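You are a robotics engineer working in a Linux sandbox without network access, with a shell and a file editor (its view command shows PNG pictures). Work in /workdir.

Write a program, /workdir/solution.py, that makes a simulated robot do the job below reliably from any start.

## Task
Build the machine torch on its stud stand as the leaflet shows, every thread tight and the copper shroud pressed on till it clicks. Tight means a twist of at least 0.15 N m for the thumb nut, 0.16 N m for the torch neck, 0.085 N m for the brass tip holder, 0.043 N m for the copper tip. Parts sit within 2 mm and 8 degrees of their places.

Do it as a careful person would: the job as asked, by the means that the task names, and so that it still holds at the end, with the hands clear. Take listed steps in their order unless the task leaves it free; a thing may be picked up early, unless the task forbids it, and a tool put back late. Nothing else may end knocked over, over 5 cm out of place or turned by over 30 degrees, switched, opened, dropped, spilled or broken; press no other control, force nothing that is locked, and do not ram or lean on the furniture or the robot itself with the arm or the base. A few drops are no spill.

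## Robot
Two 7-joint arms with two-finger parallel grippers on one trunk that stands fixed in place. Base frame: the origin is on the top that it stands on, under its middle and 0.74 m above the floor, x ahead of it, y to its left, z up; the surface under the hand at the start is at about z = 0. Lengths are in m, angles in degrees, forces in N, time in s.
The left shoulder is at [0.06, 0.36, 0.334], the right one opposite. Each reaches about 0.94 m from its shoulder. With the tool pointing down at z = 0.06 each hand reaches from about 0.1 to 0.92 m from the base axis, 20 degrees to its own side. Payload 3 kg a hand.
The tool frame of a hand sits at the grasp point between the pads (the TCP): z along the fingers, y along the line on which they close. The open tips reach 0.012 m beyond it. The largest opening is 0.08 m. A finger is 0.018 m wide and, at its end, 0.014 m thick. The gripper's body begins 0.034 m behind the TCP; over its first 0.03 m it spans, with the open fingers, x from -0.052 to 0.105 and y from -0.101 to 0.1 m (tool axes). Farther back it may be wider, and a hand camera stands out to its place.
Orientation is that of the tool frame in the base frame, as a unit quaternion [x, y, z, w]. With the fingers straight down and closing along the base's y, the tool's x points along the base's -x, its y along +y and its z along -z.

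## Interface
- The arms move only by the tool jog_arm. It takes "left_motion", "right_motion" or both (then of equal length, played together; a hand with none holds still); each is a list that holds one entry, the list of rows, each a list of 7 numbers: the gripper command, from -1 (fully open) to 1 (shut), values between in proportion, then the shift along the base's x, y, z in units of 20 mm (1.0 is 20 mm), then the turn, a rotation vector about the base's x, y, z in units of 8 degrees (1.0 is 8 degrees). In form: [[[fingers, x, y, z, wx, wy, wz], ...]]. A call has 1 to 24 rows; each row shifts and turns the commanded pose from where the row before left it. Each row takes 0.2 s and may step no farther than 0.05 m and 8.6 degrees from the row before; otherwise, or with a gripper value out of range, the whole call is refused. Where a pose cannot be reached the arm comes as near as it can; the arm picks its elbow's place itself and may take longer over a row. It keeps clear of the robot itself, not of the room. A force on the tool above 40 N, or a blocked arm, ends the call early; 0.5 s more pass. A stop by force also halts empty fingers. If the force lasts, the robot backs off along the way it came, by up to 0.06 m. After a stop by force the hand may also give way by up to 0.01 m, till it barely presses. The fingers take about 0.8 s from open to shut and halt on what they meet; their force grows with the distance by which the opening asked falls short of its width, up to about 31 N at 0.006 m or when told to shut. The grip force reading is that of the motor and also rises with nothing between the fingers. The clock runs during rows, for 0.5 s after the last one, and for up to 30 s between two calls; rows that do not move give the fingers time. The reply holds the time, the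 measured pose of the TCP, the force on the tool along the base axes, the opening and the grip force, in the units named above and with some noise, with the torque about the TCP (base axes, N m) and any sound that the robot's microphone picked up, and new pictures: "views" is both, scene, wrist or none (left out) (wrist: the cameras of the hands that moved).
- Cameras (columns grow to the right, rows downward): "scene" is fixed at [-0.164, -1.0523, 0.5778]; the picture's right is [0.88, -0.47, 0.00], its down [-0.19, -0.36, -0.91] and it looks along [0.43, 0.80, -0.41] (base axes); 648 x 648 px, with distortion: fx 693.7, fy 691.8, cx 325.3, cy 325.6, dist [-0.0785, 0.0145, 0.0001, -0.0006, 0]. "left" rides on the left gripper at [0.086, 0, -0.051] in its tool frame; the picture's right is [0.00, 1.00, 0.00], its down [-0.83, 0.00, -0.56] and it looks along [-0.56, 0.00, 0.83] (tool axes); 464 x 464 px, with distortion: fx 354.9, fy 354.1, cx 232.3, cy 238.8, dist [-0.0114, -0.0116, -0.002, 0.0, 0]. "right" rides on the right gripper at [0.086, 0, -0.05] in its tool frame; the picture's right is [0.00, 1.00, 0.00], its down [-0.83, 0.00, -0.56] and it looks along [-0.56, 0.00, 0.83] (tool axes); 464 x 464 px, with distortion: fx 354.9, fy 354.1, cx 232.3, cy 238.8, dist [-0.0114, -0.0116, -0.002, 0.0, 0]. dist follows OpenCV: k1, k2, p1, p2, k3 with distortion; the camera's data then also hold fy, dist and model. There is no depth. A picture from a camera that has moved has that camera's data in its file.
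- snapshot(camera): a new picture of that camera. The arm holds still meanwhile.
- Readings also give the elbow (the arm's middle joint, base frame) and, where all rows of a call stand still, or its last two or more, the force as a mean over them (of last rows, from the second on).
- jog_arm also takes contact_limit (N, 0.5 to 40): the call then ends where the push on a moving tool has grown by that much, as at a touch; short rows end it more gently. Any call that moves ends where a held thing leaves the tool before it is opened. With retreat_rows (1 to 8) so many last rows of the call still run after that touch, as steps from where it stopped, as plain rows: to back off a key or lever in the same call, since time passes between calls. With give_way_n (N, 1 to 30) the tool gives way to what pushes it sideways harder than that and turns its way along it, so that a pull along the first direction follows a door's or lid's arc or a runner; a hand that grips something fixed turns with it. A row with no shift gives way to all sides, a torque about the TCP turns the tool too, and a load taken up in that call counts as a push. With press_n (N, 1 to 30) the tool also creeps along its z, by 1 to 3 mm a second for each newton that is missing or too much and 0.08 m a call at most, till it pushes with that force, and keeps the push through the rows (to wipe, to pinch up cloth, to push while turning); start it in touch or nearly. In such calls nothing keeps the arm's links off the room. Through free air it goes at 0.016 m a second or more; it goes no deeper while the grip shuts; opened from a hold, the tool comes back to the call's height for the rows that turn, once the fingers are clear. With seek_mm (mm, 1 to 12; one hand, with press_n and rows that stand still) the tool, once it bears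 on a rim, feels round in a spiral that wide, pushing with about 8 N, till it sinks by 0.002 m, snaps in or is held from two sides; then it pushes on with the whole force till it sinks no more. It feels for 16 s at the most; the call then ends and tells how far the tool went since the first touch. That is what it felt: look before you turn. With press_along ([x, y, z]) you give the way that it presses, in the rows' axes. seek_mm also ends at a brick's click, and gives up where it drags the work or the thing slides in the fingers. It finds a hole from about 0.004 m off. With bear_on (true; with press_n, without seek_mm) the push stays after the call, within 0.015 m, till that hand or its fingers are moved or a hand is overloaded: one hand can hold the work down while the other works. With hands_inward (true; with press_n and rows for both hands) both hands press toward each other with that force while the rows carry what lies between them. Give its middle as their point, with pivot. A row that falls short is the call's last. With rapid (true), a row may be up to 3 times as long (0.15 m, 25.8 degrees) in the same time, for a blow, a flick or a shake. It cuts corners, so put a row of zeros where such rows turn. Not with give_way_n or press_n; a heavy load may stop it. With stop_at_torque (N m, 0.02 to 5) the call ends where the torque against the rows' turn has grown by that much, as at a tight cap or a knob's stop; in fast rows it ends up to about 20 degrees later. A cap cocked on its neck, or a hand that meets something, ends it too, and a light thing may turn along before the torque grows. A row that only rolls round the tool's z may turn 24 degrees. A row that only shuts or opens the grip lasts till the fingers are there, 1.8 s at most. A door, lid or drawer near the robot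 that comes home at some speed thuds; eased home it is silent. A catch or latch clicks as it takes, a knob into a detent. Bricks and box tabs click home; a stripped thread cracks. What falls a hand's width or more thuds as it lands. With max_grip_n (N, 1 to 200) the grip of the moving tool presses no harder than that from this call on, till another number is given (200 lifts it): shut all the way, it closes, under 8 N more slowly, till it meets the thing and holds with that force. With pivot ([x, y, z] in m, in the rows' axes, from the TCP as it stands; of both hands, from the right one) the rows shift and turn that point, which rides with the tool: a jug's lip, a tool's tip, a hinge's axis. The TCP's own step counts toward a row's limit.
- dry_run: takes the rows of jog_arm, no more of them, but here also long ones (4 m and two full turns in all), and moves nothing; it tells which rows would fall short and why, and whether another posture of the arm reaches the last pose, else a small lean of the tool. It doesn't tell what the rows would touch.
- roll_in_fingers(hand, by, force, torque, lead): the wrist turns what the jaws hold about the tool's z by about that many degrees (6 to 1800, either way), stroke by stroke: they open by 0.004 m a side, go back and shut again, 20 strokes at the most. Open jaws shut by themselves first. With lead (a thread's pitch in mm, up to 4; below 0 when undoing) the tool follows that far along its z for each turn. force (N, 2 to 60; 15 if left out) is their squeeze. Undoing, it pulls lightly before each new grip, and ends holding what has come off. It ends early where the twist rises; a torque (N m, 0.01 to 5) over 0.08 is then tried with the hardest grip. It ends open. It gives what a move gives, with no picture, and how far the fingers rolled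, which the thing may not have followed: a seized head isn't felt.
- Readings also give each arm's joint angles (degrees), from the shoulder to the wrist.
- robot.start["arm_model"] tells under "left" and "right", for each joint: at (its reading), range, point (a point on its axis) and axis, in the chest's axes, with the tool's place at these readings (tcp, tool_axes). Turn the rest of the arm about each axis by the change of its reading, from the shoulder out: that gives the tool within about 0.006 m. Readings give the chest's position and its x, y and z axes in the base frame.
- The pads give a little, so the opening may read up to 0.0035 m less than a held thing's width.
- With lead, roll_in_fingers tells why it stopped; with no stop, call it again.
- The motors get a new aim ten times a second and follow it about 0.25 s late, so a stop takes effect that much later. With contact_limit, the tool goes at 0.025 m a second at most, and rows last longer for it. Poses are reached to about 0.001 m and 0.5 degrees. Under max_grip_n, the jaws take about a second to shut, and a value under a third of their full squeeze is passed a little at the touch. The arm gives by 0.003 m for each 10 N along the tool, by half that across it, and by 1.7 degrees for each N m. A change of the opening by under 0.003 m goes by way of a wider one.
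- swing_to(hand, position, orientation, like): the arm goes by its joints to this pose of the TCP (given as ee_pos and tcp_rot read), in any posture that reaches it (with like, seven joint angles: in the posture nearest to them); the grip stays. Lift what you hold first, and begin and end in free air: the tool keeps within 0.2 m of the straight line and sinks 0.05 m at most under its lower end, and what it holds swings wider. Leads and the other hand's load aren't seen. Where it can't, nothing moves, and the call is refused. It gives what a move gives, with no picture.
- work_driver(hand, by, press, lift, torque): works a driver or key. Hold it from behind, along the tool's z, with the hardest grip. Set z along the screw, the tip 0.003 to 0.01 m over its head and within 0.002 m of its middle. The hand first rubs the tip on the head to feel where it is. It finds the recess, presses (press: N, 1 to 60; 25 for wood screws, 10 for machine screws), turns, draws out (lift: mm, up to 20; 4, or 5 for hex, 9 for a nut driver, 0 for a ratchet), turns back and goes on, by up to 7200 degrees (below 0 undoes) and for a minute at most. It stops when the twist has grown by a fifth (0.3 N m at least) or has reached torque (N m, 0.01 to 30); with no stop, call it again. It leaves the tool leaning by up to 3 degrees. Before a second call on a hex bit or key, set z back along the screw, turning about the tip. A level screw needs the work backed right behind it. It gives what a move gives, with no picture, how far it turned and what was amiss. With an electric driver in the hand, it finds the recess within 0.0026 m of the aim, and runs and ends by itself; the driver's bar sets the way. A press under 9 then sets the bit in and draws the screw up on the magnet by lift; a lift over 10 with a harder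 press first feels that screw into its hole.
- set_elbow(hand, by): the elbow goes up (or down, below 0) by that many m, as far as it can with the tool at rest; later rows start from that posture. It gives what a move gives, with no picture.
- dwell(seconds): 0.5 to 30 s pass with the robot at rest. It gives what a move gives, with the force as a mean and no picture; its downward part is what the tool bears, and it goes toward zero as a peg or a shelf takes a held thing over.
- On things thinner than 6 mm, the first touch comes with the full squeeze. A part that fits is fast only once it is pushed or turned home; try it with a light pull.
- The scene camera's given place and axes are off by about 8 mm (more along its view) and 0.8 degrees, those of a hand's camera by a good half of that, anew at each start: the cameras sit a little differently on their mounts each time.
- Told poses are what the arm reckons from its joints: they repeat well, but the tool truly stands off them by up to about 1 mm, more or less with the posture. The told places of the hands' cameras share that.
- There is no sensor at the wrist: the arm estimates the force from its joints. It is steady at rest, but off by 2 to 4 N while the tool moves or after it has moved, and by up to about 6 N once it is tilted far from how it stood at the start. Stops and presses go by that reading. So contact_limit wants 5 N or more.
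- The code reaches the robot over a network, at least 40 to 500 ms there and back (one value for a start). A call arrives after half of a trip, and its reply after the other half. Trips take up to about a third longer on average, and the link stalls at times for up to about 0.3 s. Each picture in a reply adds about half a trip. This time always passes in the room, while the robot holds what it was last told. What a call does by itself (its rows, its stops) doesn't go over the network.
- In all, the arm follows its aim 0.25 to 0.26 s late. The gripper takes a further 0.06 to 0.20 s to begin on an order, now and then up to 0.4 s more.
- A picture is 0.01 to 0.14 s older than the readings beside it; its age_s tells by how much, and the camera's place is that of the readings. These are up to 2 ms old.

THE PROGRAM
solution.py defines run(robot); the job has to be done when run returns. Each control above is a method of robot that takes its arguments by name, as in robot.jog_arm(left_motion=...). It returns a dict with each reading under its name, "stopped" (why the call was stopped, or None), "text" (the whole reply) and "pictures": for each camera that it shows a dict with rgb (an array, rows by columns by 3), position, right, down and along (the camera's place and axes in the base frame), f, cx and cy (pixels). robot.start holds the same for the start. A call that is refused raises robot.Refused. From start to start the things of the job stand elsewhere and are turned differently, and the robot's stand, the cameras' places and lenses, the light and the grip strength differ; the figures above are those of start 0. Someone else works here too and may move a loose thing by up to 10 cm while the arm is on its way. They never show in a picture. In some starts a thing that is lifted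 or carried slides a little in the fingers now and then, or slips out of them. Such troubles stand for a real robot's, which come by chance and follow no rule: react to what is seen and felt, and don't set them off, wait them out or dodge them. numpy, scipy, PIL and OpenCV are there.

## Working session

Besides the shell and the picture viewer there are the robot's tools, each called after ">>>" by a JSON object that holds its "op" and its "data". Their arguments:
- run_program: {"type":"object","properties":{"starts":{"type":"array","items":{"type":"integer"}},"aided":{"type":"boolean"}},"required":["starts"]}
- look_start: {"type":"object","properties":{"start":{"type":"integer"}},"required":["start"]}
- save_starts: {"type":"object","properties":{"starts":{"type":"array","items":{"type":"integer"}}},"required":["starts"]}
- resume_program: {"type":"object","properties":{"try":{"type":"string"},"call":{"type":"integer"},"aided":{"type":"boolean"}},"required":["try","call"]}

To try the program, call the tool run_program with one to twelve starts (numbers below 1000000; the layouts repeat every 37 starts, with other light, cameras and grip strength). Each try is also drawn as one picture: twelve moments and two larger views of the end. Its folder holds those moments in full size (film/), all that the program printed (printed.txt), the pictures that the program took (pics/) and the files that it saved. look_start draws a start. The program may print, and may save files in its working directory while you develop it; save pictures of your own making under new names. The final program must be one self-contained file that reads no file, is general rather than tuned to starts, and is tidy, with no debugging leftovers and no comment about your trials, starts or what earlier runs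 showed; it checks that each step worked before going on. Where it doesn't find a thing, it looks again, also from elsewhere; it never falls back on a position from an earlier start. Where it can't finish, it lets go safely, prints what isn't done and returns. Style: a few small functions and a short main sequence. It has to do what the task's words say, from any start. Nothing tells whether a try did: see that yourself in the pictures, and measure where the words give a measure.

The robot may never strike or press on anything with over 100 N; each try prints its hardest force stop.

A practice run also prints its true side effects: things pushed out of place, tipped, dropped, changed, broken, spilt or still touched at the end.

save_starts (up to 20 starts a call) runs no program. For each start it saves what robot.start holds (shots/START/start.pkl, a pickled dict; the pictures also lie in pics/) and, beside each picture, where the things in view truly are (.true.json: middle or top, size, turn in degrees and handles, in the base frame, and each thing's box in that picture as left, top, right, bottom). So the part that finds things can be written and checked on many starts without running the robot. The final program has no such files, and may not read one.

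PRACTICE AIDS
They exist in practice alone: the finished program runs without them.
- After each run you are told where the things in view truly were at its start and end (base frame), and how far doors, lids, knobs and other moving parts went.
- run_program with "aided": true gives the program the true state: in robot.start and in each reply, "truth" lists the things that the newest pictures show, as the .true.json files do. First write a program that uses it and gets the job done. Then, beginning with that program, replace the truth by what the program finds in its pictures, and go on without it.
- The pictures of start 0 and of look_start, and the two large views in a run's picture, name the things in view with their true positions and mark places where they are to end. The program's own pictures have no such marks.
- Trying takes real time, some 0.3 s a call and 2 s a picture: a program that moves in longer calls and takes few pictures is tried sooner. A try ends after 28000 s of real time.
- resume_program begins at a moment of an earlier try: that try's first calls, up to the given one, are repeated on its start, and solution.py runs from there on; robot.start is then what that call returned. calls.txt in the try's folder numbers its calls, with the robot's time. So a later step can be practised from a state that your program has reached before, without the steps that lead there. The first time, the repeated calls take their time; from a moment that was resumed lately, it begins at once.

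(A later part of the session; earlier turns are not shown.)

```bash
cd /workdir && cat src/d_arm.py
```

```text
# ------------------------------------------------------------------ arms

def balls(xs, ys, zs, r):
    return [(x * MM, y * MM, z * MM, r * MM) for x in xs for y in ys for z in zs]


HAND_BALLS = np.array(
    balls((-9, 9), range(-88, 89, 16), (-46,), 13) + balls((0,), range(-80, 81, 20), (-62, -82), 23)
    + balls((-41,), (-12, 0, 12), (-44, -56), 13) + balls((92,), (0,), (-56,), 24) + balls((55,), (0,), (-74,), 14)
    + balls((0,), (0,), (-130, -165, -200, -240), 47) + balls((0,), (-60, 60), (-123,), 30))
FINGER_BALLS = np.array(
    balls((-6, 0, 6), (3, 7, 11), (9,), 3) + balls((-8, 0, 8), (0.5,), (11.5,), 0.5) + balls((-5, 5), (4, 10), (3, -4), 4.3)
    + balls((-4, 4), (12,), (-13,), 6.5) + balls((-4, 4), (16,), (-21,), 6.5) + balls((-4, 4), (20,), (-29,), 6.5))
POST_BALLS = np.array(balls((0,), (0,), (20, 60), 50) + balls((50,), (0,), (80,), 35)
                      + [ball for z in range(100, 800, 30) for ball in balls((12 - 0.22 * z,), (0,), (z,), 26)])
LINK_RADII = np.array([90, 98, 74, 74, 62, 62, 62, 60, 60, 60, 60, 60, 58, 58, 58, 43, 43, 43, 53, 56]) * MM
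GUARD = 0.014   # the robot lets its parts come no nearer to each other
TRUNK_LINKS, WRIST_LINKS = 10, 15   # balls before the first never meet the table; the hand may meet them
ELBOWS = np.array([[-0.7 * bend, 15, bend, 120, 0, 50, 0] for bend in (0, -35, 35, -75, 75)]
                  + [[side * 10, 25, side * 10, 150, side * 145, -10, 0] for side in (-1, 1)])   # wrist turned over


def gripper_balls(gap):
    finger = FINGER_BALLS + [0, gap / 2, 0, 0]
    return np.vstack([finger, finger * [1, -1, 1, 1], HAND_BALLS])


SHY = 0.01 * (np.abs(gripper_balls(0)[:, 1]) > 0.07)   # the robot keeps the ends of a hand that much farther from itself


def ball_gap(a, ra, b, rb):
    """The least gap between two sets of balls, for each posture of a batch."""
    square = (a * a).sum(-1)[..., :, None] + (b * b).sum(-1)[..., None, :] - 2 * a @ np.swapaxes(b, -1, -2)
    return (np.sqrt(np.maximum(square, 0)) - ra[:, None] - rb).min(axis=(-1, -2))


class Chain:
    """The kinematics of one arm, for batches of postures (joint angles in degrees)."""

    def __init__(self, model, chest):
        self.zero = np.array(model["at"])
        self.low, self.high = np.array(model["range"]).T
        self.points = apply(chest, model["point"])
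        self.axes = unit(np.array(model["axis"]) @ chest[:3, :3].T)
        x, _, z = np.array(model["tool_axes"])
        self.tool = chest @ frame(model["tcp"], z, x)
        self.clockwise = np.sign(self.axes[6] @ self.tool[:3, 2])   # the way in which the last joint does up a thread

    def forward(self, Q):
        """Tool poses, joint points and joint axes."""
        turns = np.radians(np.atleast_2d(Q) - self.zero)[:, :, None, None]
        T = np.tile(np.eye(4), (len(turns), 1, 1))
        points, axes = [], []
        for i, (point, axis) in enumerate(zip(self.points, self.axes)):
            points.append(T[:, :3, :3] @ point + T[:, :3, 3])
            axes.append(T[:, :3, :3] @ axis)
            K = np.zeros((4, 4))
            K[:3, :3], K[:3, 3] = np.cross(np.eye(3), axis), np.cross(point, axis)
            T = T @ (np.eye(4) + np.sin(turns[:, i]) * K + (1 - np.cos(turns[:, i])) * (K @ K))
        return T @ self.tool, np.stack(points, 1), np.stack(axes, 1)

    def solve(self, goals, Q, rounds=4, free=False):
        """Postures near Q that reach the goals, and which of them do. If free, the last joint may wrap round."""
        Q = np.array(Q, float)
        for i in range(rounds + 1):
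            T, points, axes = self.forward(Q)
            twist = Rotation.from_matrix(goals[:, :3, :3] @ np.swapaxes(T[:, :3, :3], 1, 2)).as_rotvec()
            error = np.hstack([goals[:, :3, 3] - T[:, :3, 3], 0.3 * twist])
            if i == rounds:
                break
            J = np.concatenate([np.cross(axes, T[:, None, :3, 3] - points), 0.3 * axes], axis=2)
            eased = J * np.array([1, 1, 0.05 if free else 1, 1, 1, 1, 1])[:, None]
            square = np.swapaxes(J, 1, 2) @ eased + 1e-4 * np.eye(6)
            step = np.degrees(eased @ np.linalg.solve(square, error[..., None]))[..., 0]
            Q += step * np.minimum(1, 35 / np.maximum(np.abs(step).max(1, keepdims=True), 1e-9))
            Q[:, :6] = np.clip(Q[:, :6], self.low[:6] + 2, self.high[:6] - 2)
        if free:
            middle = (self.low[6] + self.high[6]) / 2
            Q[:, 6] = (Q[:, 6] - middle + 180) % 360 - 180 + middle
        return Q, (np.linalg.norm(error, axis=1) < 0.4 * MM) & (self.slack(Q) > 1.5)

    def slack(self, Q):
        return np.minimum(Q - self.low, self.high - Q).min(-1)

    def wound(self, Q):
        """How far the last joint has gone clockwise from its stop."""
        return (Q[..., 6] - (self.low[6] if self.clockwise > 0 else self.high[6])) * self.clockwise

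    def postures(self, goals, seeds=ELBOWS):
        """Postures for each goal, one from each seed that leads there: (index of the goal, posture)."""
        index = np.repeat(np.arange(len(goals)), len(seeds))
        wrist = goals[index, :3, 3] - 0.2 * goals[index, :3, 2] - self.points[1]
        Q = np.tile(seeds, (len(goals), 1))
        Q[:, 0] += np.degrees(np.arctan2(wrist[:, 1], wrist[:, 0])) * self.axes[0, 2]
        T = self.forward(Q)[0]
        x = np.einsum("nij,ni->nj", T[:, :3, :3], goals[index, :3, 0])
        Q[:, 6] += np.degrees(np.arctan2(x[:, 1], x[:, 0])) * self.clockwise
        Q, good = self.solve(goals[index], Q, rounds=18, free=True)
        return index[good], Q[good]

    def links(self, Q):
        """Tool poses and the middles of the balls that stand for the links, from the foot to the wrist."""
        T, P, A = self.forward(Q)
        shoulder, upper, elbow, wrist = P[:, 1], P[:, 2], P[:, 3], P[:, 5]
        fore = wrist + ((elbow - wrist) * A[:, 4]).sum(1, keepdims=True) * A[:, 4]
        foot, aside = shoulder * [1, 1, 0], A[:, 5] * self.axes[0, 2]   # the arms are mirror images
        middles = [foot + [0, 0, 0.05], foot + [-0.08, 0, 0.05], foot + 0.14 * UP, foot + 0.21 * UP]
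        middles += [shoulder + s * A[:, 1] for s in (-0.07, 0, 0.07)]
        middles += [shoulder + t * (upper - shoulder) for t in (0.35, 0.55, 0.75)]
        middles += [elbow + s * A[:, 3] for s in (-0.055, 0.055)]
        middles += [fore + t * (wrist - fore) for t in (0.15, 0.3, 0.43)]
        middles += [fore + t * (wrist - fore) + 0.075 * aside for t in (0.55, 0.7, 0.85)]
        middles += [wrist + s * aside for s in (0.08, 0.02)]
        return T, np.stack(middles, 1)


class Arm:
    """One arm: its readings, what it holds, how near it comes to things, and its moves."""

    def __init__(self, cell, side):
        self.cell, self.side = cell, side
        start = cell.readings
        self.chain = Chain(start["arm_model"][side], pose(start["chest position"], np.array(start["chest axes"]).T))
        self.foot = self.chain.points[1] * [1, 1, 0]
        self.aim, self.opening = self.T, self.gap   # what the arm and the fingers were last told
        self.load = None        # the held thing, with its pose in the tool frame
        self.held = 0.0         # the opening of the fingers on it
        self.up = -UP           # the way up in the tool frame, when the load was last measured
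        self.mount = np.eye(4)  # the camera's true pose in the frame of its told one
        self.white = None       # the table's colour, as the camera sees it

    def reading(self, name):
        return np.array(self.cell.readings[f"{self.side}_{name}"])

    @property
    def q(self):
        return self.reading("joint angles")

    @property
    def T(self):
        return pose(self.reading("ee_pos"), Rotation.from_quat(self.reading("tcp_rot")).as_matrix())

    @property
    def gap(self):
        return float(self.reading("finger_gap"))

    @property
    def carried(self):
        """A list of the held thing, as it is in the room."""
        return [] if self.load is None else [Thing(self.load.kind, self.T @ self.load.T)]

    @property
    def other(self):
        return next(arm for arm in self.cell.arms if arm is not self)

    def body(self, Q, gap, tool=None):
        """Middles and radii of the balls of the links and the gripper."""
        T, links = self.chain.links(Q)
        T = T if tool is None else tool[None]
        hand = gripper_balls(gap)
        middles = hand[:, :3] @ np.swapaxes(T[:, :3, :3], 1, 2) + T[:, None, :3, 3]
        return np.concatenate([links, middles], axis=1), np.r_[LINK_RADII, hand[:, 3]]

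    def robot_gap(self, Q, opening=None, other_q=None):
        """The gap to the robot's own body, for each posture."""
        P, r = self.body(Q, self.opening if opening is None else opening)
        big = r > 0.012
        big[len(LINK_RADII):len(LINK_RADII) + 2 * len(FINGER_BALLS):6] = True
        P, r = P[:, big], (r + np.r_[0 * LINK_RADII, SHY])[big]
        theirs, their_r = self.other.body(self.other.q if other_q is None else other_q, self.other.opening)
        fixed, fixed_r = np.vstack([theirs[0, big], POST_BALLS[:, :3]]), np.r_[their_r[big], POST_BALLS[:, 3]]
        own = ball_gap(P[:, :TRUNK_LINKS - 1], r[:TRUNK_LINKS - 1], P[:, WRIST_LINKS + 1:], r[WRIST_LINKS + 1:])
        return np.minimum(own, ball_gap(P[:, 7:], r[7:], fixed, fixed_r))

    def room_gap(self, Q):
        """The gap of the arm and its load to the table and the things on it, for each posture."""
        P, r = self.body(Q, self.opening)
        gap = (self.cell.distance(P[:, TRUNK_LINKS:], (), 0.1) - r[TRUNK_LINKS:]).min(1)
        if self.load is not None:
            corners = apply(self.chain.forward(Q)[0] @ self.load.T, self.load.shape.corners)
            gap = np.minimum(gap, self.cell.distance(corners).min(1))
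        return gap

    # -- moves

    def rows(self, goal, speed=1.0):
        shift, twist = goal[:3, 3] - self.aim[:3, 3], turn_of(goal[:3, :3] @ self.aim[:3, :3].T)
        n = max(1, math.ceil(max(np.linalg.norm(shift) / 0.03, np.linalg.norm(twist) / 8) / speed))
        return [[1 - self.opening / 0.04, *(shift / n / 0.02).tolist(), *(twist / n / 8).tolist()]] * n

    def jog(self, rows, **options):
        for i in range(0, len(rows), 24):
            reply = self.cell.call("jog_arm", **{self.side + "_motion": [rows[i:i + 24]]}, **options)
            step = np.sum(rows[i:i + 24], axis=0)[1:] * np.repeat([0.02, math.radians(8)], 3)
            if "row's line" in str(reply["stopped"]):
                self.aim = shifted(self.aim, unit(step[:3]) * (unit(step[:3]) @ (self.T - self.aim)[:3, 3]))
            elif reply["stopped"] or "press_n" in options or "out of reach" in reply["text"]:
                self.aim = self.T
            else:
                self.aim = nudged(self.aim, step)
            self.check_load(reply)
            if reply["stopped"]:
                break
        return reply

    def check_load(self, reply):
        """After a stop or a change of the opening, feels whether the load is still between the fingers."""
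        if self.load is not None and (reply["stopped"] or self.gap < self.held - 3 * MM):
            self.cell.call("jog_arm", **{self.side + "_motion": [[[1, 0, 0, 0, 0, 0, 0]]]})
            if self.gap < 3 * MM:
                kind, self.load, self.cell.last_seen = self.load.kind, None, self.T[:3, 3] * [1, 1, 0]
                raise Mishap(f"the {kind} slipped out of the fingers")
            if self.gap < self.held - 3 * MM:
                self.held, self.load.T = self.gap, shifted(self.load.T, -0.015 * self.T[2, :3])
                raise Mishap(f"the {self.load.kind} has slid down to a thinner end")

    def slide(self, goal, speed=1.0, **options):
        """Goes straight to the goal."""
        return self.jog(self.rows(goal, speed), **options)

    def reach(self, goal, **options):
        """Goes straight to the goal and makes sure that it got there."""
        if not self.slide(goal, **options)["stopped"] and 1.2 * MM < apart(self.T, goal)[0] < 5 * MM:
            self.aim = self.T
            self.slide(goal, **options)
        if apart(self.T, goal)[0] > 2.5 * MM:
            raise Mishap(f"the {self.side} hand is held up")

    def back_off(self, by, speed=1.0):
        self.slide(self.aim @ pose([0, 0, -by]), speed)

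    def set_fingers(self, opening, **options):
        self.opening = float(np.clip(opening, 0, 0.08))
        return self.jog([[1 - self.opening / 0.04, 0, 0, 0, 0, 0, 0]], **options)

    def follow(self, Q, goals, steps=5):
        """The postures in which the arm gets from Q straight to the goals, and which of them it reaches."""
        T = self.chain.forward(Q)[0]
        twist = Rotation.from_matrix(goals[:, :3, :3] @ np.swapaxes(T[:, :3, :3], 1, 2)).as_rotvec()
        good, trail = np.ones(len(T), bool), []
        for t in np.linspace(0, 1, steps + 1)[1:]:
            between = T + t * (goals - T)
            between[:, :3, :3] = Rotation.from_rotvec(t * twist).as_matrix() @ T[:, :3, :3]
            Q, reached = self.chain.solve(between, np.atleast_2d(Q), rounds=3)
            good &= reached
            trail.append(Q)
        return np.stack(trail, 1), good

    def ways_in(self, goals, starts, opening):
        """Postures at the starts from which the arm goes straight to the goals: (index of the goal, posture, cost)."""
        index, Q = self.chain.postures(goals)
        if not len(Q):
            return index, Q, np.zeros(0)
        trail, good = self.follow(Q, starts[index], 3)
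        first, resting = trail[:, -1], self.other.rest(goals[0, :3, 3])
        links = self.chain.links(Q)[1][:, TRUNK_LINKS:]
        room = (self.cell.distance(links, (), 0.1) - LINK_RADII[TRUNK_LINKS:]).min(1)
        near = np.minimum(self.robot_gap(Q, opening, resting), self.robot_gap(first, opening, resting))
        cost = self.effort(first) + np.maximum(0, 12 - self.chain.slack(Q)) / 6 + np.maximum(0, 0.035 - near) * 150
        good &= (room > 0.008) & (near > GUARD) & (self.chain.slack(Q) > 3)
        return index[good], first[good], cost[good]

    def margin(self, Q, other_q=None):
        """By how much the postures keep clearer than a free move needs."""
        return np.minimum(self.room_gap(Q) - 0.026, self.robot_gap(Q, None, other_q) - 0.024)

    def leg_is_clear(self, a, b):
        Q = np.linspace(a, b, 3 + int(np.abs(b - a).max() / 2.5))
        T = self.chain.forward(Q)[0]
        z, margin = T[:, 2, 3], self.margin(Q)
        from_end = [np.linalg.norm(T[:, :3, 3] - T[i, :3, 3], axis=1) for i in (0, -1)]
        need = np.minimum(0, np.minimum(margin[0] + 0.2 * from_end[0], margin[-1] + 0.2 * from_end[1]) - 0.002)
        return (margin >= need).all() and z.min() > min(z[0], z[-1]) - 0.04

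    def stations(self, q):
        """Postures above q, by way of which the arm may leave or reach it."""
        T = self.chain.forward(q)[0][0]
        toward = unit((self.foot + [0.35, 0, 0] - T[:3, 3]) * [1, 1, 0])
        goals = np.array([shifted(T, h * (UP + k * toward)) for h in (0.04, 0.08, 0.14, 0.22, 0.32) for k in (0, 0.6)])
        trail, good = self.follow(np.tile(q, (len(goals), 1)), goals)
        raised = q - np.outer([8, 16, 30], np.eye(7)[1])
        return [s for s in (*trail[good, -1], *raised) if self.margin(s)[0] > 0 and self.leg_is_clear(q, s)]

    def route(self, goal):
        """Postures that lead to the goal by clear legs, or None. Ways grow from both ends till two of them meet."""
        if self.leg_is_clear(self.q, goal):
            return [goal]
        outs, ins = ([[q]] + [[q, station] for station in self.stations(q)] for q in (self.q, goal))
        pairs = sorted(((i, j) for i in range(len(outs)) for j in range(len(ins))), key=lambda ij: max(ij) + sum(ij))
        for i, j in pairs[1:40]:
            if self.leg_is_clear(outs[i][-1], ins[j][-1]):
                return outs[i][1:] + ins[j][::-1]
        rng, middle = np.random.default_rng(0), (self.q + goal) / 2 * [1, 0, 1, 0, 1, 0, 1] + [0, 0, 0, 100, 0, 70, 0]
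        for ways, others in [(outs, ins), (ins, outs)] * 100:
            way = ways[rng.integers(len(ways))]
            via = way[-1] + rng.random() * (rng.random(7) < 0.6) * (middle - way[-1] + rng.normal(0, 30, 7))
            if self.chain.slack(via) > 4 and self.margin(via)[0] > 0 and self.leg_is_clear(way[-1], via):
                ways.append(way + [via])
                nearest = min(others, key=lambda other: np.abs(other[-1] - via).sum())
                if self.leg_is_clear(via, nearest[-1]):
                    return ways[-1][1:] + nearest[::-1] if ways is outs else nearest[1:] + ways[-1][::-1]
        return None

    def swing_to(self, q):
        """Tells whether the robot agreed to swing to the posture."""
        T = self.chain.forward(q)[0][0]
        try:
            reply = self.cell.call("swing_to", hand=self.side, position=T[:3, 3].tolist(), like=q.tolist(),
                                   orientation=Rotation.from_matrix(T[:3, :3]).as_quat().tolist())
        except self.cell.robot.Refused:
            return False
        self.aim = self.T if reply["stopped"] else T
        self.check_load(reply)
        return True

    def swing(self, end):
        """Goes by its joints straight to the posture, by rows where a swing is refused. Tells whether it got there."""
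        legs = math.ceil(np.abs((end - self.q) / [50, 50, 50, 50, 70, 70, 150]).max())
        stops = np.linspace(self.q, end, 4 * legs + 1)[1:]
        while len(stops):
            done = next((n for n in range(min(4, len(stops)), 0, -1) if self.swing_to(stops[n - 1])), 0)
            goal, stops = self.chain.forward(stops[max(0, done - 1)])[0][0], stops[max(1, done):]
            if not done:
                self.slide(goal)
            if self.cell.readings["stopped"] or apart(self.T, goal)[0] > 0.01:
                return False
        return True

    def travel(self, goal):
        """Swings to the posture by a clear way. Tells whether it got there."""
        route = self.route(goal)
        return route is not None and all(self.swing(end) for end in route)

    def strain(self, Q):
        """What speaks against each posture: a joint near its end, the elbow aside, the wrist turned over."""
        return np.maximum(0, 12 - self.chain.slack(Q)) / 12 + (Q[..., 2] / 60) ** 2 + (Q[..., 4] / 130) ** 2

    def effort(self, Q):
        """The strain of each posture, and the length of the way to it."""
        return self.strain(Q) + np.abs((Q - self.q) * [1, 1, 1, 1, 0.6, 0.6, 0.35]).max(1) / 100

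    def go_to_any(self, goals, costs):
        """Travels to the easiest of the goals that is clear. Gives its index, or None."""
        goals = np.array(goals)
        index, Q = self.chain.postures(goals)
        trail, near = self.follow(np.tile(self.q, (len(goals), 1)), goals)
        index, Q = np.r_[index, np.flatnonzero(near)], np.vstack([Q, trail[near, -1]])
        if not len(Q):
            return None
        cost = self.effort(Q) + np.maximum(0, 0.04 - self.robot_gap(Q)) * 120 + np.asarray(costs)[index]
        cost[self.margin(Q) < -0.008] = np.inf
        for k in np.argsort(cost)[:5]:
            if np.isfinite(cost[k]) and self.travel(Q[k]):
                return index[k]
        return None

    def unease(self, point):
        """How badly the arm is placed for work at the point."""
        reach = np.linalg.norm((point - self.foot)[:2])
        return max(0.36 - reach, 1.5 * (reach - 0.55), 0) + 0.08 * (self.bearing < self.other.bearing)

    @property
    def bearing(self):
        """The way in which the arm points: 0 is straight ahead, below 0 is outward."""
        return self.q[0] + self.q[2]

    def rest(self, point):
        """A posture that is out of the way while the other arm works at the point."""
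        toward = math.degrees(math.atan2(point[1] - self.foot[1], point[0] - self.foot[0])) * self.chain.axes[0, 2]
        return np.array([np.clip(toward - 110, -150, -50), 10, 0, 120, 0, 50, -45])

    def make_room(self, point):
        rest = self.rest(point)
        if np.abs(self.q - rest)[[1, 3, 5]].max() > 12 or self.bearing > rest[0] + 12:
            if not self.travel(np.r_[rest[:6], self.q[6]]) and not self.travel(rest):
                raise Mishap(f"the {self.side} arm finds no way to its resting place")


class Cell:
    """The robot and what is known of the things around it."""

    def __init__(self, robot):
        self.robot, self.readings = robot, dict(robot.start)
        self.things = []        # all that is known to stand on the table
        self.built = []         # of these, the stand and the parts that are in their places
        self.in_work = None     # the part that is on its place but not yet checked or tight
        self.mistaken = []      # what a closer look did not bear out
        self.last_seen = None   # the place where a part went missing
        self.clicked = False    # whether a click was heard since a part began to go on
        self.mishaps = 0
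        self.arms = [Arm(self, "left"), Arm(self, "right")]
        feet = [np.column_stack([arm.chain.links(arm.q)[1][0, :4], LINK_RADII[:4]]) for arm in self.arms]
        self.fixed = np.vstack(feet + [POST_BALLS[:16]])   # balls of those parts of the robot that never move

    def call(self, name, **arguments):
        reply = getattr(self.robot, name)(**arguments)
        self.readings.update(reply)
        self.clicked = "snap" in str(reply.get("heard")) or "click" in str(reply.get("heard")) or self.clicked
        return reply

    @property
    def loose(self):
        return [thing for thing in self.things if thing.kind in PARTS and thing not in self.built]

    def whim(self, count):
        """Random costs that grow with the mishaps of the present step, so that a new try goes another way."""
        return np.random.default_rng(self.mishaps).random(count) * min(self.mishaps, 3)

    def around(self, thing):
        """The other things that are near enough to hide it."""
        return [other for other in self.things
                if other is not thing and other.distance(thing.middle[None], 0.3)[0] < 0.1 + thing.shape.size]

    def hand_gap(self, tools, gap, skip=(), within=0.012):
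        """How near a gripper with that opening comes to the table, the things and the robot's base, at each tool pose."""
        hand = gripper_balls(gap)
        P = hand[:, :3] @ np.swapaxes(tools[:, :3, :3], 1, 2) + tools[:, None, :3, 3]
        small = hand[:, 3] < 0.01
        return np.minimum(within, np.min([
            (self.distance(P[:, small], skip, within + 0.007) - hand[small, 3]).min(1),
            (self.distance(P[:, ~small], skip, within + 0.06) - hand[~small, 3] + 0.04 * hand[~small, 2]).min(1),
            ball_gap(P[:, ~small], (hand[:, 3] + SHY)[~small], self.fixed[:, :3], self.fixed[:, 3]) - GUARD], axis=0))

    def elbow_room(self, P):
        """How far the points are from the nearest of the arms' feet and the post between them, seen from above."""
        return np.min([np.linalg.norm((P - foot)[..., :2], axis=-1) for foot in (self.arms[0].foot, self.arms[1].foot, 0 * X)], axis=0)

    def freedom(self, point):
        """A rating of the elbow room: a standing part needs less of it than one that lies."""
        return np.interp(self.elbow_room(point), [0, 0.155, 0.21], [0, 15.5, 19])

    def distance(self, P, skip=(), within=0.05):
        """How far the points are from the table, the wall behind it and the things."""
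        low, high = P.reshape(-1, 3).min(0) - within, P.reshape(-1, 3).max(0) + within
        gaps = [thing.distance(P, within) for thing in self.things
                if thing not in skip and (thing.box[0] < high).all() and (thing.box[1] > low).all()]
        return np.min(gaps + [P[..., 2], 0.74 - P[..., 0]], axis=0)
```

```bash
cd /workdir && cat src/c_vision.py
```

```text
# ------------------------------------------------------------------ pictures

EDGE = 0.012   # the change of tone over a pixel that counts as half an edge
DETAIL = 1.5e-4
BLUR = 0.4 * MM
QUARTER = np.array([[0, 1], [-1, 0]], np.float32)


def sample(image, xy, how=cv2.INTER_LINEAR, border=cv2.BORDER_REPLICATE):
    """The image's values at the points (any leading shape)."""
    flat = np.asarray(xy, np.float32).reshape(-1, 2)
    places = np.resize(flat, (math.ceil(max(len(flat), 1) / 200), 200, 2))
    values = cv2.remap(image, places, None, how, borderMode=border)
    return values.reshape(-1, *image.shape[2:])[:len(flat)].reshape(*xy.shape[:-1], *image.shape[2:])


def pixels(image, xy):
    return sample(image, xy, cv2.INTER_NEAREST, cv2.BORDER_CONSTANT)


def hidden(P, eye, things):
    """Which of the points lie behind the things."""
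    way, covered = unit(eye - P), np.zeros(len(P), bool)
    for thing in things:
        ahead = np.maximum(((thing.middle - P) * way).sum(1), 0)
        size = thing.shape.size
        if (np.linalg.norm(P + ahead[:, None] * way - thing.middle, axis=1) < size).any():
            ahead = np.maximum(ahead - size, 1.5 * MM)
            for _ in range(10):
                distance = thing.distance(P + ahead[:, None] * way)
                covered |= distance < -0.2 * MM
                ahead += np.maximum(distance + 0.5 * MM, 1.5 * MM)
    return covered


class View:
    """A picture of a hand's camera, with the camera's corrected pose."""

    def __init__(self, picture, arm):
        self.arm, self.rgb = arm, picture["rgb"]
        self.told = frame(picture["position"], picture["along"], picture["right"])
        self.T, self.tool = self.told @ arm.mount, arm.T
        self.focal, self.centre = (picture["f"], picture["fy"]), (picture["cx"], picture["cy"])
        self.dist = [float(k) for k in picture["dist"]]
        self.size = self.rgb.shape[0]
        self.carried = arm.carried
        self.robot = np.full(self.rgb.shape[:2], 9999, np.uint16)   # how many mm away the robot's own body is

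    @property
    def eye(self):
        return self.T[:3, 3]

    @cached_property
    def tones(self):
        """Lightness, red against green, and yellow against blue."""
        rgb = cv2.GaussianBlur(self.rgb.astype(np.float32) / np.float32(self.arm.white), (0, 0), 0.7)
        r, g, b = cv2.split(np.sqrt(rgb + np.float32(0.05)))
        return cv2.merge([(r + g + b) / 3, 1.2 * (r - g), 1.2 * ((r + g) / 2 - b)])

    @cached_property
    def colours(self):
        """For each pixel, the bits of the colours that it may be."""
        light, a, b = cv2.split(cv2.GaussianBlur(self.tones, (0, 0), 0.7))
        image = cv2.merge([np.degrees(np.arctan2(b, a)), np.hypot(a, b) / light, light])
        bits = sum(cv2.inRange(image, *(tuple(map(float, end)) for end in COLOURS[name])) & BIT[name] for name in COLOURS)
        return np.where(self.robot < 9999, bits & (255 - GREYS), bits)

    @cached_property
    def detail(self):
        """From 0 to 1, how much the lightness changes in every direction near each pixel."""
        least = cv2.cornerMinEigenVal(self.tones[..., 0], 9, 3)
        return least / (least + np.float32(DETAIL))

    def unexplained(self, things):
        """The colours that are left when those of the known things are taken out."""
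        bits = self.colours.copy()
        for thing in things:
            for solid in thing.shape.solids:
                xy = self.project(apply(thing.T, solid.corners)).round().astype(np.int32)
                low, high = np.clip([xy.min(0) - 3, xy.max(0) + 4], 0, self.size)
                if (high > low).all():
                    hull, part = cv2.convexHull(xy - low), bits[low[1]:high[1], low[0]:high[0]]
                    gone = 255 if thing.kind == "leaflet" else KIN.get(solid.colour, GREYS)
                    mask = cv2.fillConvexPoly(np.zeros_like(part), hull, gone)
                    part &= ~cv2.polylines(mask, [hull], True, gone | GREYS, 4)
        return bits

    def project(self, P):
        T = inv(self.T).astype(P.dtype)
        x, y, z = np.moveaxis(P @ T[:3, :3].T + T[:3, 3], -1, 0)
        x, y = (np.clip(v / np.maximum(z, 1e-3), -1.3, 1.3) for v in (x, y))
        k1, k2, p1, p2, _ = self.dist
        rr = x * x + y * y
        stretch = 1 + rr * (k1 + rr * k2) + 2 * (p2 * x + p1 * y)
        return np.stack([(x * stretch + rr * p2) * self.focal[0] + self.centre[0],
                         (y * stretch + rr * p1) * self.focal[1] + self.centre[1]], -1)

    def rays(self, xy):
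        """The rays through the pixels, in the camera's frame."""
        K = np.array([[self.focal[0], 0, self.centre[0]], [0, self.focal[1], self.centre[1]], [0, 0, 1]])
        flat = cv2.undistortPoints(np.asarray(xy, float).reshape(-1, 1, 2), K, np.array(self.dist))[:, 0]
        return np.column_stack([flat, np.ones(len(flat))])

    def depth(self, P):
        return np.maximum((P - self.eye) @ self.T[:3, 2], 0.01)

    def shows(self, P, xy=None):
        """Which of the points are in the picture and not behind the robot."""
        xy = self.project(P) if xy is None else xy
        inside = np.abs(xy - self.size / 2) < self.size / 2 - 4
        return inside[..., 0] & inside[..., 1] & (pixels(self.robot, xy) * MM > self.depth(P))

    def outline(self, thing, others=()):
        """The thing's edge points in sight (in the room, in the picture), their normals, and its faces in sight."""
        edges, tangents, skin, colours = thing.shape.seen_from(apply(inv(thing.T), self.eye))
        P = apply(thing.T, np.vstack([edges, skin]))
        xy = self.project(P)
        covers = [*others, *(load for load in self.carried if load.kind != thing.kind)]
        shown = self.shows(P, xy) & ~hidden(P, self.eye, covers)
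        a, b = np.flatnonzero(shown[:len(edges)]), shown[len(edges):]
        along = unit(self.project(P[a] + 1e-4 * tangents[a] @ thing.T[:3, :3].T) - xy[a])
        return P[a], xy[a], along @ QUARTER, xy[len(edges):][b], colours[b], shown.mean()

    def find_edges(self, xy, normals, width):
        """For each point, the offset along its normal to the likeliest edge, and how clear that edge is (0 to 1)."""
        offsets = np.arange(-width - 1, width + 1.01, 0.5)
        line = xy[:, None] + offsets[:, None] * normals[:, None]
        profiles = [sample(self.tones, line + k * (normals @ QUARTER)[:, None]) for k in (-1, 0, 1)]
        profile = sum(profiles) / 3
        slope = np.linalg.norm(profile[:, 2:] - profile[:, :-2], axis=2)
        left, middle, right = slope[:, :-2], slope[:, 1:-1], slope[:, 2:]
        power = np.maximum(middle ** 2 - 0.5 * ((profiles[2] - profiles[0])[:, 2:-2] ** 2).sum(2), 0)   # a crossing edge has none
        offsets = offsets[2:-2]
        merit = power ** 0.25 * (middle >= left) * (middle >= right) * np.exp(-0.7 * (offsets / width) ** 2)
        best = np.arange(len(xy)), merit.argmax(1)
        l, m, r = left[best], middle[best], right[best]
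        between = np.clip(0.25 * (l - r) / np.minimum(l - 2 * m + r, -1e-9), -0.3, 0.3)
        return offsets[best[1]] + between, (merit[best] > 0) * power[best] / (power[best] + EDGE ** 2)

    def edge_share(self, xy, normals, tolerance):
        """Which share of an outline lies on edges, in the direction in which it does so least."""
        offsets, clear = self.find_edges(xy, normals, round(3.4 * tolerance) / 2)
        found = normals.T @ (normals * (clear * np.exp(-(offsets / tolerance) ** 2))[:, None])
        return np.linalg.eigvals(inv(normals.T @ normals + 0.01 * np.eye(2)) @ found).real.min()


# ------------------------------------------------------------------ finding things in pictures

FREE = (20, 20, 20, 20, 20, 20)        # how far a guess may be off: mm along x, y, z and degrees about them
LEVEL = (20, 20, 0.3, 0.001, 0.001, 20)
FAINT, LIKELY, SURE = 0.14, 0.2, 0.28  # the least ratings of a thing that is kept in sight, found, and checked off
TRUST = 0.5                            # the trust in a thing that was seen or felt there just now


def leeway(thing, spread, about=None):
    """A matrix whose columns are the shifts and turns that the spread allows, along and about the axes of a pose."""
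    about = pose(thing.middle) if about is None else about
    columns = np.kron(np.eye(2), about[:3, :3])
    columns[:3, 3:] = np.cross(about[:3, :3].T, thing.middle - about[:3, 3]).T
    return columns * np.array(spread) * np.repeat([MM, np.pi / 180], 3)


def fit(thing, views, spread=FREE, others=(), about=None, first=None):
    """The thing moved so that its edges lie on those in the views, beginning with its middle at first."""
    columns, centre, size = leeway(thing, spread, about), pose(thing.shape.middle), thing.shape.size
    prior, start = inv(columns).T @ inv(columns), thing.T @ centre
    T = start if first is None else first
    for width in (14, 9, 6, 6, 4, 3, 2, 2, 1.5)[0 if size > 0.09 else 2 if size > 0.04 else 4:]:
        H, g = prior, prior @ np.r_[start[:3, 3] - T[:3, 3], np.radians(turn_of(start[:3, :3] @ T[:3, :3].T))]
        for view in views:
            P, xy, normals = view.outline(Thing(thing.kind, T @ inv(centre)), others)[:3]
            if len(P) < 5:
                continue
            offsets, clear = view.find_edges(xy, normals, width)
            push = np.column_stack([((view.project(P + 1e-4 * e) - xy) * normals).sum(1) * 1e4 for e in np.eye(3)])
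            swell = (push * (P - T[:3, 3])).sum(1) * BLUR / size   # an outline may seem a little too large or too small
            J = np.column_stack([push, np.cross(P - T[:3, 3], push), offsets, swell])
            sums = J.T @ (J * (clear / (1 + (offsets / (0.35 * width)) ** 2))[:, None])
            sums -= np.outer(sums[7], sums[7]) / (sums[7, 7] + 1)
            H, g = H + sums[:6, :6], g + sums[:6, 6]
        T = nudged(T, np.linalg.solve(H, g))
    return Thing(thing.kind, T @ inv(centre))


def rate(thing, views, others=(), trust=0.0):
    """How well the views bear the thing out, from 0 to 1, by its edges and, the less it is trusted, by its colours."""
    sums, weight = np.zeros(3), 0
    for view in views:
        _, xy, normals, faces, bits, share = view.outline(thing, others)
        if len(xy) > 4 and len(faces) > 2:
            play = (0.4 * MM + 0.008 * thing.shape.size) * view.focal[0] / view.depth(thing.middle)
            edge = view.edge_share(xy, normals, max(1.2, play))
            halo = view.project(apply(thing.T, thing.shape.halo(apply(inv(thing.T), view.eye))))
            left = view.unexplained(others)
            colour = 0.35 * (pixels(view.colours, faces) & bits > 0) + 0.65 * (pixels(left, faces) & bits > 0)
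            sums += share * np.array([edge, trust + (1 - trust) * colour.mean(), np.mean(pixels(left, halo) & thing.shape.hues > 0)])
            weight += share
    return merit(*sums / max(weight, 0.01)) * min(1, weight / np.clip(0.6 * len(views), 0.6, 1.4))


def clash(thing, others):
    """Which share of the thing would lie in the table or in another thing."""
    inside = apply(thing.T, thing.shape.skin - 2.5 * MM * thing.shape.normals)
    return max([np.mean(inside[:, 2] < 0)] + [other.shape.is_solid(apply(inv(other.T), inside)).mean() for other in others])


def merit(edge, colour, spill):
    return edge * np.minimum(1, colour / 0.8) ** 0.7 * (1 - spill) ** 1.5


def glance(shape, T, sights, blur):
    """A quick, rough rating of many poses of the shape's middle."""
    sums = weight = 0
    for view, colours in sights:
        toward = np.einsum("nij,ni->nj", T[:, :3, :3], view.eye - T[:, :3, 3])
        used, index = np.unique((toward @ OUTLOOKS.T).argmax(1), return_inverse=True)
        points, bits = (np.array(part)[index] for part in zip(*map(shape.outlook, used)))
        P = apply(T.astype(np.float32), points)
        xy = view.project(P)
        shown = view.shows(P[:, :48], xy[:, :48])
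        along = xy[:, 48:96] - xy[:, :48]
        width = max(1.2, float(blur * view.focal[0] / view.depth(T[0, :3, 3])))
        normals = along @ QUARTER * (width / (np.hypot(along[..., :1], along[..., 1:]) + 1e-6))
        step = sample(view.tones, xy[:, :48] + normals) - sample(view.tones, xy[:, :48] - normals)
        step = np.einsum("nij,nij->ni", step, step)
        seen = pixels(colours, xy[:, 96:])
        sums = sums + np.array([(shown * step / (step + (EDGE * (2.25 + 0.75 * width)) ** 2)).mean(1),
                                (seen[:, :32] & bits > 0).mean(1), (seen[:, 32:] & shape.hues > 0).mean(1)])
        weight = weight + shown.mean(1)
    return merit(*np.minimum(1, sums / np.maximum(weight, min(len(sights), 1.6))))


def track(thing, views, spread, others, about=None):
    """The thing found again, and rated, where it may have moved by about the spread."""
    rng, best, columns = np.random.default_rng(0), thing.T @ pose(thing.shape.middle), leeway(thing, spread, about)

    def odds(middles):
        return np.exp(-0.05 * ((middles - thing.middle) ** 2).sum(-1) / np.linalg.norm(columns[:3], 2) ** 2)

    sights = [(view, view.unexplained(others)) for view in views]
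    for scale in (1.5, 0.6, 0.25):
        steps = scale * rng.normal(0, 1, (200, 6)) @ columns.T * (np.arange(200) > 0)[:, None]
        T = pose(best[:3, 3] + steps[:, :3], Rotation.from_rotvec(steps[:, 3:]).as_matrix() @ best[:3, :3])
        best = T[(glance(thing.shape, T, sights, 0.3 * scale * max(spread[:3]) * MM) * odds(T[:, :3, 3])).argmax()]
    stride = min(max(spread[:3]), 1.6) * MM * unit(columns[:3, np.argmax(spread[:3])])
    firsts = [None, best] + [shifted(thing.T @ pose(thing.shape.middle), k * stride) for k in (-2, -1, 1, 2)]
    options = [fit(thing, views, spread, others, about, first) for first in firsts]
    for option in options:
        option.score = rate(option, views, others, TRUST)
    return max(options, key=lambda option: option.score * odds(option.middle) * (1.1 if option is options[0] else 1))


def in_sight(thing, view, others):
    """Whether the view bears the thing out, as far as it can show it."""
    return rate(thing, [view], others, TRUST) >= FAINT * min(1, view.outline(thing, others)[-1] / 0.6)


def spots(shape, sights, places):
    """Of the places, those where two or more views show a patch of the shape's colours, the best first."""
    bits = np.bitwise_or.reduce(shape.colours[shape.colours != BIT["white"]])
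    small_and_grey = not shape.hues and shape.round
    total, count = np.zeros((2, len(places)))
    for view, colours in sights:
        xy = view.project(places)
        shown = view.shows(places, xy)
        if shown.any():
            mask = (colours & GREYS > 0) * view.detail if small_and_grey else (colours & bits > 0).astype(np.float32)
            size = 1 + round(0.8 * shape.width * view.focal[0] / np.median(view.depth(places[shown])))
            patch = cv2.blur(mask, (size, size)) - 0.8 * cv2.blur(mask, (4 * size, 4 * size))
            total[shown] += np.sqrt(sample(patch, xy[shown]).clip(0))
            count += shown
    evidence = (total / (count + 0.2)) ** 2 * (count > 1)
    least = max(0.03, 0.2 * evidence.max(initial=0))
    while evidence.max(initial=0) > least:
        spot = places[evidence.argmax()]
        evidence[np.linalg.norm((places - spot) * [1, 1, 0.4], axis=1) < max(min(1.7 * shape.radius, 0.06), 0.7 * shape.height)] = 0
        yield spot


def lowering(shape, spot, things):
    """A function that lowers poses of the shape's middle onto the table or the level things near the spot."""
    cells = (np.arange(100) - 50) * 2 * MM
    floor, heights = grid(spot[1] + cells, spot[0] + cells, [0])[:, [1, 0, 2]], np.zeros(100 * 100, np.float32)
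    for thing in things:
        if thing.axis[2] > 0.99 and thing.distance(spot[None], 0.1)[0] < 0.08:
            local = apply(inv(thing.T), floor) * [1, 1, 0]
            for solid in thing.shape.solids:
                over = solid.distance(local + (solid.z0 + solid.z1) / 2 * UP) < -1.5 * MM
                heights[over] = np.maximum(heights[over], thing.T[2, 3] + solid.z1)
    feet = (shape.edges[::1 + len(shape.edges) // 60] - shape.middle) * [1, 1, shape.height / np.ptp(shape.edges[:, 2])]

    def lower(T):
        P = apply(T, feet)
        under = pixels(heights.reshape(100, 100), (P[..., :2] - spot[:2]) / (2 * MM) + 50)
        return shifted(T, (under - P[..., 2]).max(1)[:, None] * UP)
    return lower


def attitudes(kind):
    """The ways in which a thing of that kind may rest, and which of them are level."""
    if kind in FIXTURES:
        tilts = [(0, 0, yaw) for yaw in range(0, 360, 12)]
    elif kind in PLATES:
        tilts = [(tilt, way, yaw) for tilt, way in ((0, 0), (20, 0), (20, 90), (20, 180), (20, 270)) for yaw in range(0, 180, 15)]
    else:
        ends = (0,) if kind in TWO_ENDED else (0, 180)
        tilts = [(end, 0, yaw) for end in ends for yaw in range(0, 60, 60 if SHAPES[kind].round else 20)]
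        tilts += [(tilt, 90, yaw) for tilt in (90, 72, 108)[:3 if kind in LONG_PARTS else 1] for yaw in range(0, 180 * len(ends), 15)]
        tilts += [(abs(end - tilt), 0, yaw + tilt) for end in ends for tilt in (30, 60) for yaw in range(0, 360, 60)]
    tilt, way, yaw = np.array(tilts, float).T
    return turn(UP, yaw + way) @ turn(Y, tilt) @ turn(UP, -way), tilt % 90 == 0


def climb(kind, spot, sights, others):
    """The few likeliest resting poses of the middle near the spot: the best of a grid, bettered by ever smaller steps."""
    shape, rng = SHAPES[kind], np.random.default_rng(0)
    lower = lowering(shape, spot, [] if kind in FIXTURES else others)
    R, level = attitudes(kind)
    shift = 0.11 * shape.width
    offsets = grid(np.arange(-2, 3), np.arange(-2, 3), [0]) * 1.4 * shift + np.linspace(-0.4, 0.4, 25)[rng.permutation(25), None] * (
        R[:, None, :, 2] * max(0, shape.height - shape.width) + R[:, None, :, 0] * (2 * shape.radius - shape.width) * (kind in PLATES))
    T = pose(spot + offsets, R[:, None])
    for keep in (20, 16, 12, 9, 7, 5, 4, 4):
        T = lower(T.reshape(-1, 4, 4)).reshape(T.shape)
        ratings = glance(shape, T.reshape(-1, 4, 4), sights, 0.6 * shift).reshape(T.shape[:2])
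        order = np.argsort(-ratings.max(1) * np.where(level, 1, 0.9))[:keep]
        best, level = T[order, ratings.argmax(1)[order]], level[order]
        steps = rng.normal(0, 1, (len(best), 16, 6)) * shift * np.repeat([1, 1.5 / shape.size], 3) * (np.arange(16) > 0)[:, None]
        steps[level, :, 3:5] = 0
        R = Rotation.from_rotvec(steps[..., 3:].reshape(-1, 3)).as_matrix().reshape(-1, 16, 3, 3)
        T = pose(best[:, None, :3, 3] + steps[..., :3], R @ best[:, None, :3, :3])
        shift = max(0.66 * shift, 0.3 * MM)
    return best


def levelled(thing):
    """The thing turned about its middle till it stands or lies level."""
    tilt, middle = angle(thing.axis, UP), pose(thing.shape.middle)
    slant = unit(np.cross(UP, thing.axis)) * math.radians(90 * round(tilt / 90) - tilt)
    return Thing(thing.kind, nudged(thing.T @ middle, np.r_[0, 0, 0, slant]) @ inv(middle))


def grounded(thing):
    """The thing's pose, put right on the table if it was measured as about there."""
    bottom = min(thing.box[0][2], thing.at(0)[2], thing.at(thing.shape.height)[2])
    return shifted(thing.T, -bottom * UP) if bottom < 4 * MM else thing.T


def refit(thing, views, others):
    """The thing fitted to the views and rated: level, unless it clearly fits better at a slant."""
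    options = []
    alone = thing.kind == "die spring" and all(other.distance(thing.middle[None])[0] > thing.shape.size for other in others)
    if alone or angle(thing.axis, levelled(thing).axis) < 15:
        options.append((fit(levelled(thing), views, LEVEL), 1.4 if thing.kind in FIXTURES else 1))
    if thing.kind not in FIXTURES:
        options.append((fit(thing, views), 0.6 if alone else 0.9))
    for option, odds in options:
        option.score = rate(option, views, others) * odds * max(0, 1 - 4 * clash(option, others))
    return max((option for option, _ in options), key=lambda option: option.score)


def settle_on(kind, middles, views, others):
    """The best thing that comes of these poses of its middle, or of turning the best of them about."""
    shape = SHAPES[kind]
    distinct = [T for i, T in enumerate(middles) if not any(
        np.linalg.norm(T[:3, 3] - U[:3, 3]) < 2 * MM and angle(T[:3, 2], U[:3, 2]) < 10
        and (shape.round or angle(T[:3, 0], U[:3, 0]) < 5) for U in middles[:i])]
    things = [refit(Thing(kind, T @ pose(-shape.middle)), views, others) for T in distinct[:4]]
    flips = [turn(UP, a) for a in (90, 180, 270)] if kind in FIXTURES else [turn(X, 180)] * (kind not in PLATES + TWO_ENDED)
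    for _ in range(2 if kind in FIXTURES else 1):
        best = max(things, key=lambda thing: thing.score)
        things += [refit(Thing(kind, best.T @ pose(shape.middle, R) @ pose(-shape.middle)), views, others) for R in flips]
    return max(things, key=lambda thing: thing.score)


def right_way_round(thing, views, others, doubt=1.0):
    """The thing, or a thumb nut turned end for end about its knurl if that fits better, above all by its hole."""
    def support(option, view):
        seen = track(option, [view], (1, 1, 1, 1, 1, 0.01), others)
        P, xy, normals = view.outline(seen, others)[:3]
        mouth = np.linalg.norm(apply(inv(seen.T), P)[:, :2], axis=1) < 4 * MM
        facing = min(0.3, abs(unit(view.eye - seen.middle) @ seen.axis))
        return seen.score + (facing * view.edge_share(xy[mouth], normals[mouth], 1.6) if mouth.sum() > 5 else 0)

    if thing.kind != "thumb nut":
        return thing
    knurl = thing.shape.solids[1]
    reverse = replace(thing, T=thing.T @ pose((knurl.z0 + knurl.z1) * UP, turn(X, 180)))
    note('   ends', [round(sum(support(option, view) for view in views), 2) for option in (thing, reverse)])
    return reverse if sum(support(reverse, view) - doubt * support(thing, view) for view in views) > 0 else thing


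def nearest_views(views, point):
    return sorted((view for view in views if view.shows(point[None])[0]), key=lambda view: np.linalg.norm(view.eye - point))[:4]


def candidates(kind, views, known, tries):
    """Things of that kind that the views may show besides the known ones."""
    shape, sights = SHAPES[kind], {view: view.unexplained(known) for view in views}
    step = max(3 * MM, shape.width / 8)
    heights = [0.01] if kind in FIXTURES else np.arange(0.006, max(shape.height / 2, shape.width / 2) + 0.02, 0.01)
    eyes = np.array([view.eye for view in views])
    places = grid(np.arange(0.06, 0.62, step), np.arange(eyes[:, 1].min() - 0.2, eyes[:, 1].max() + 0.2, step), heights)
    places = places.astype(np.float32)
    for spot in islice(spots(shape, sights.items(), places), tries):
        close = nearest_views(views, spot)
        near = [thing for thing in known if thing.distance(spot[None], 0.2)[0] < 0.1 + shape.radius]
        yield settle_on(kind, climb(kind, spot, [(view, sights[view]) for view in close], near), close, near)


def lacking(kind, known):
    return COUNTS.get(kind, 1) - sum(thing.kind == kind for thing in known)


def add_fixtures(views, known):
    """Adds to the known things the stand and the boards, where they are missing and the views show them."""
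    for kind in (kind for kind in FIXTURES if lacking(kind, known)):
        best = Thing(kind, pose())
        for thing in candidates(kind, views, known, 10):
            best = max(best, thing, key=lambda option: option.score)
            if best.score > 0.5:
                break
        if best.score > SURE:
            known.append(best)


def take_stock(views, known, mistaken=()):
    """Adds to the known things those missing parts that the views show. Where kinds compete, the best fit wins."""
    def worth(thing):
        return thing.score / (1 + 0.5 * any(m.kind == thing.kind and apart(m.T, thing.T)[0] < 0.015 for m in mistaken))

    for group in (PLATES, LONG_PARTS, SMALL_PARTS, PARTS):
        found = [thing for kind in group if lacking(kind, known)
                 for thing in candidates(kind, views, known, lacking(kind, known) + 2 + 2 * (not SHAPES[kind].hues))]
        while found := [thing for thing in found if lacking(thing.kind, known) and worth(thing) > LIKELY]:
            known.append(max(found, key=worth))
            found.remove(known[-1])
            for i, thing in enumerate(found):
                if known[-1].distance(thing.middle[None], 0.2)[0] < thing.shape.size + 0.02:
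                    found[i] = refit(thing, nearest_views(views, thing.middle), known)
```

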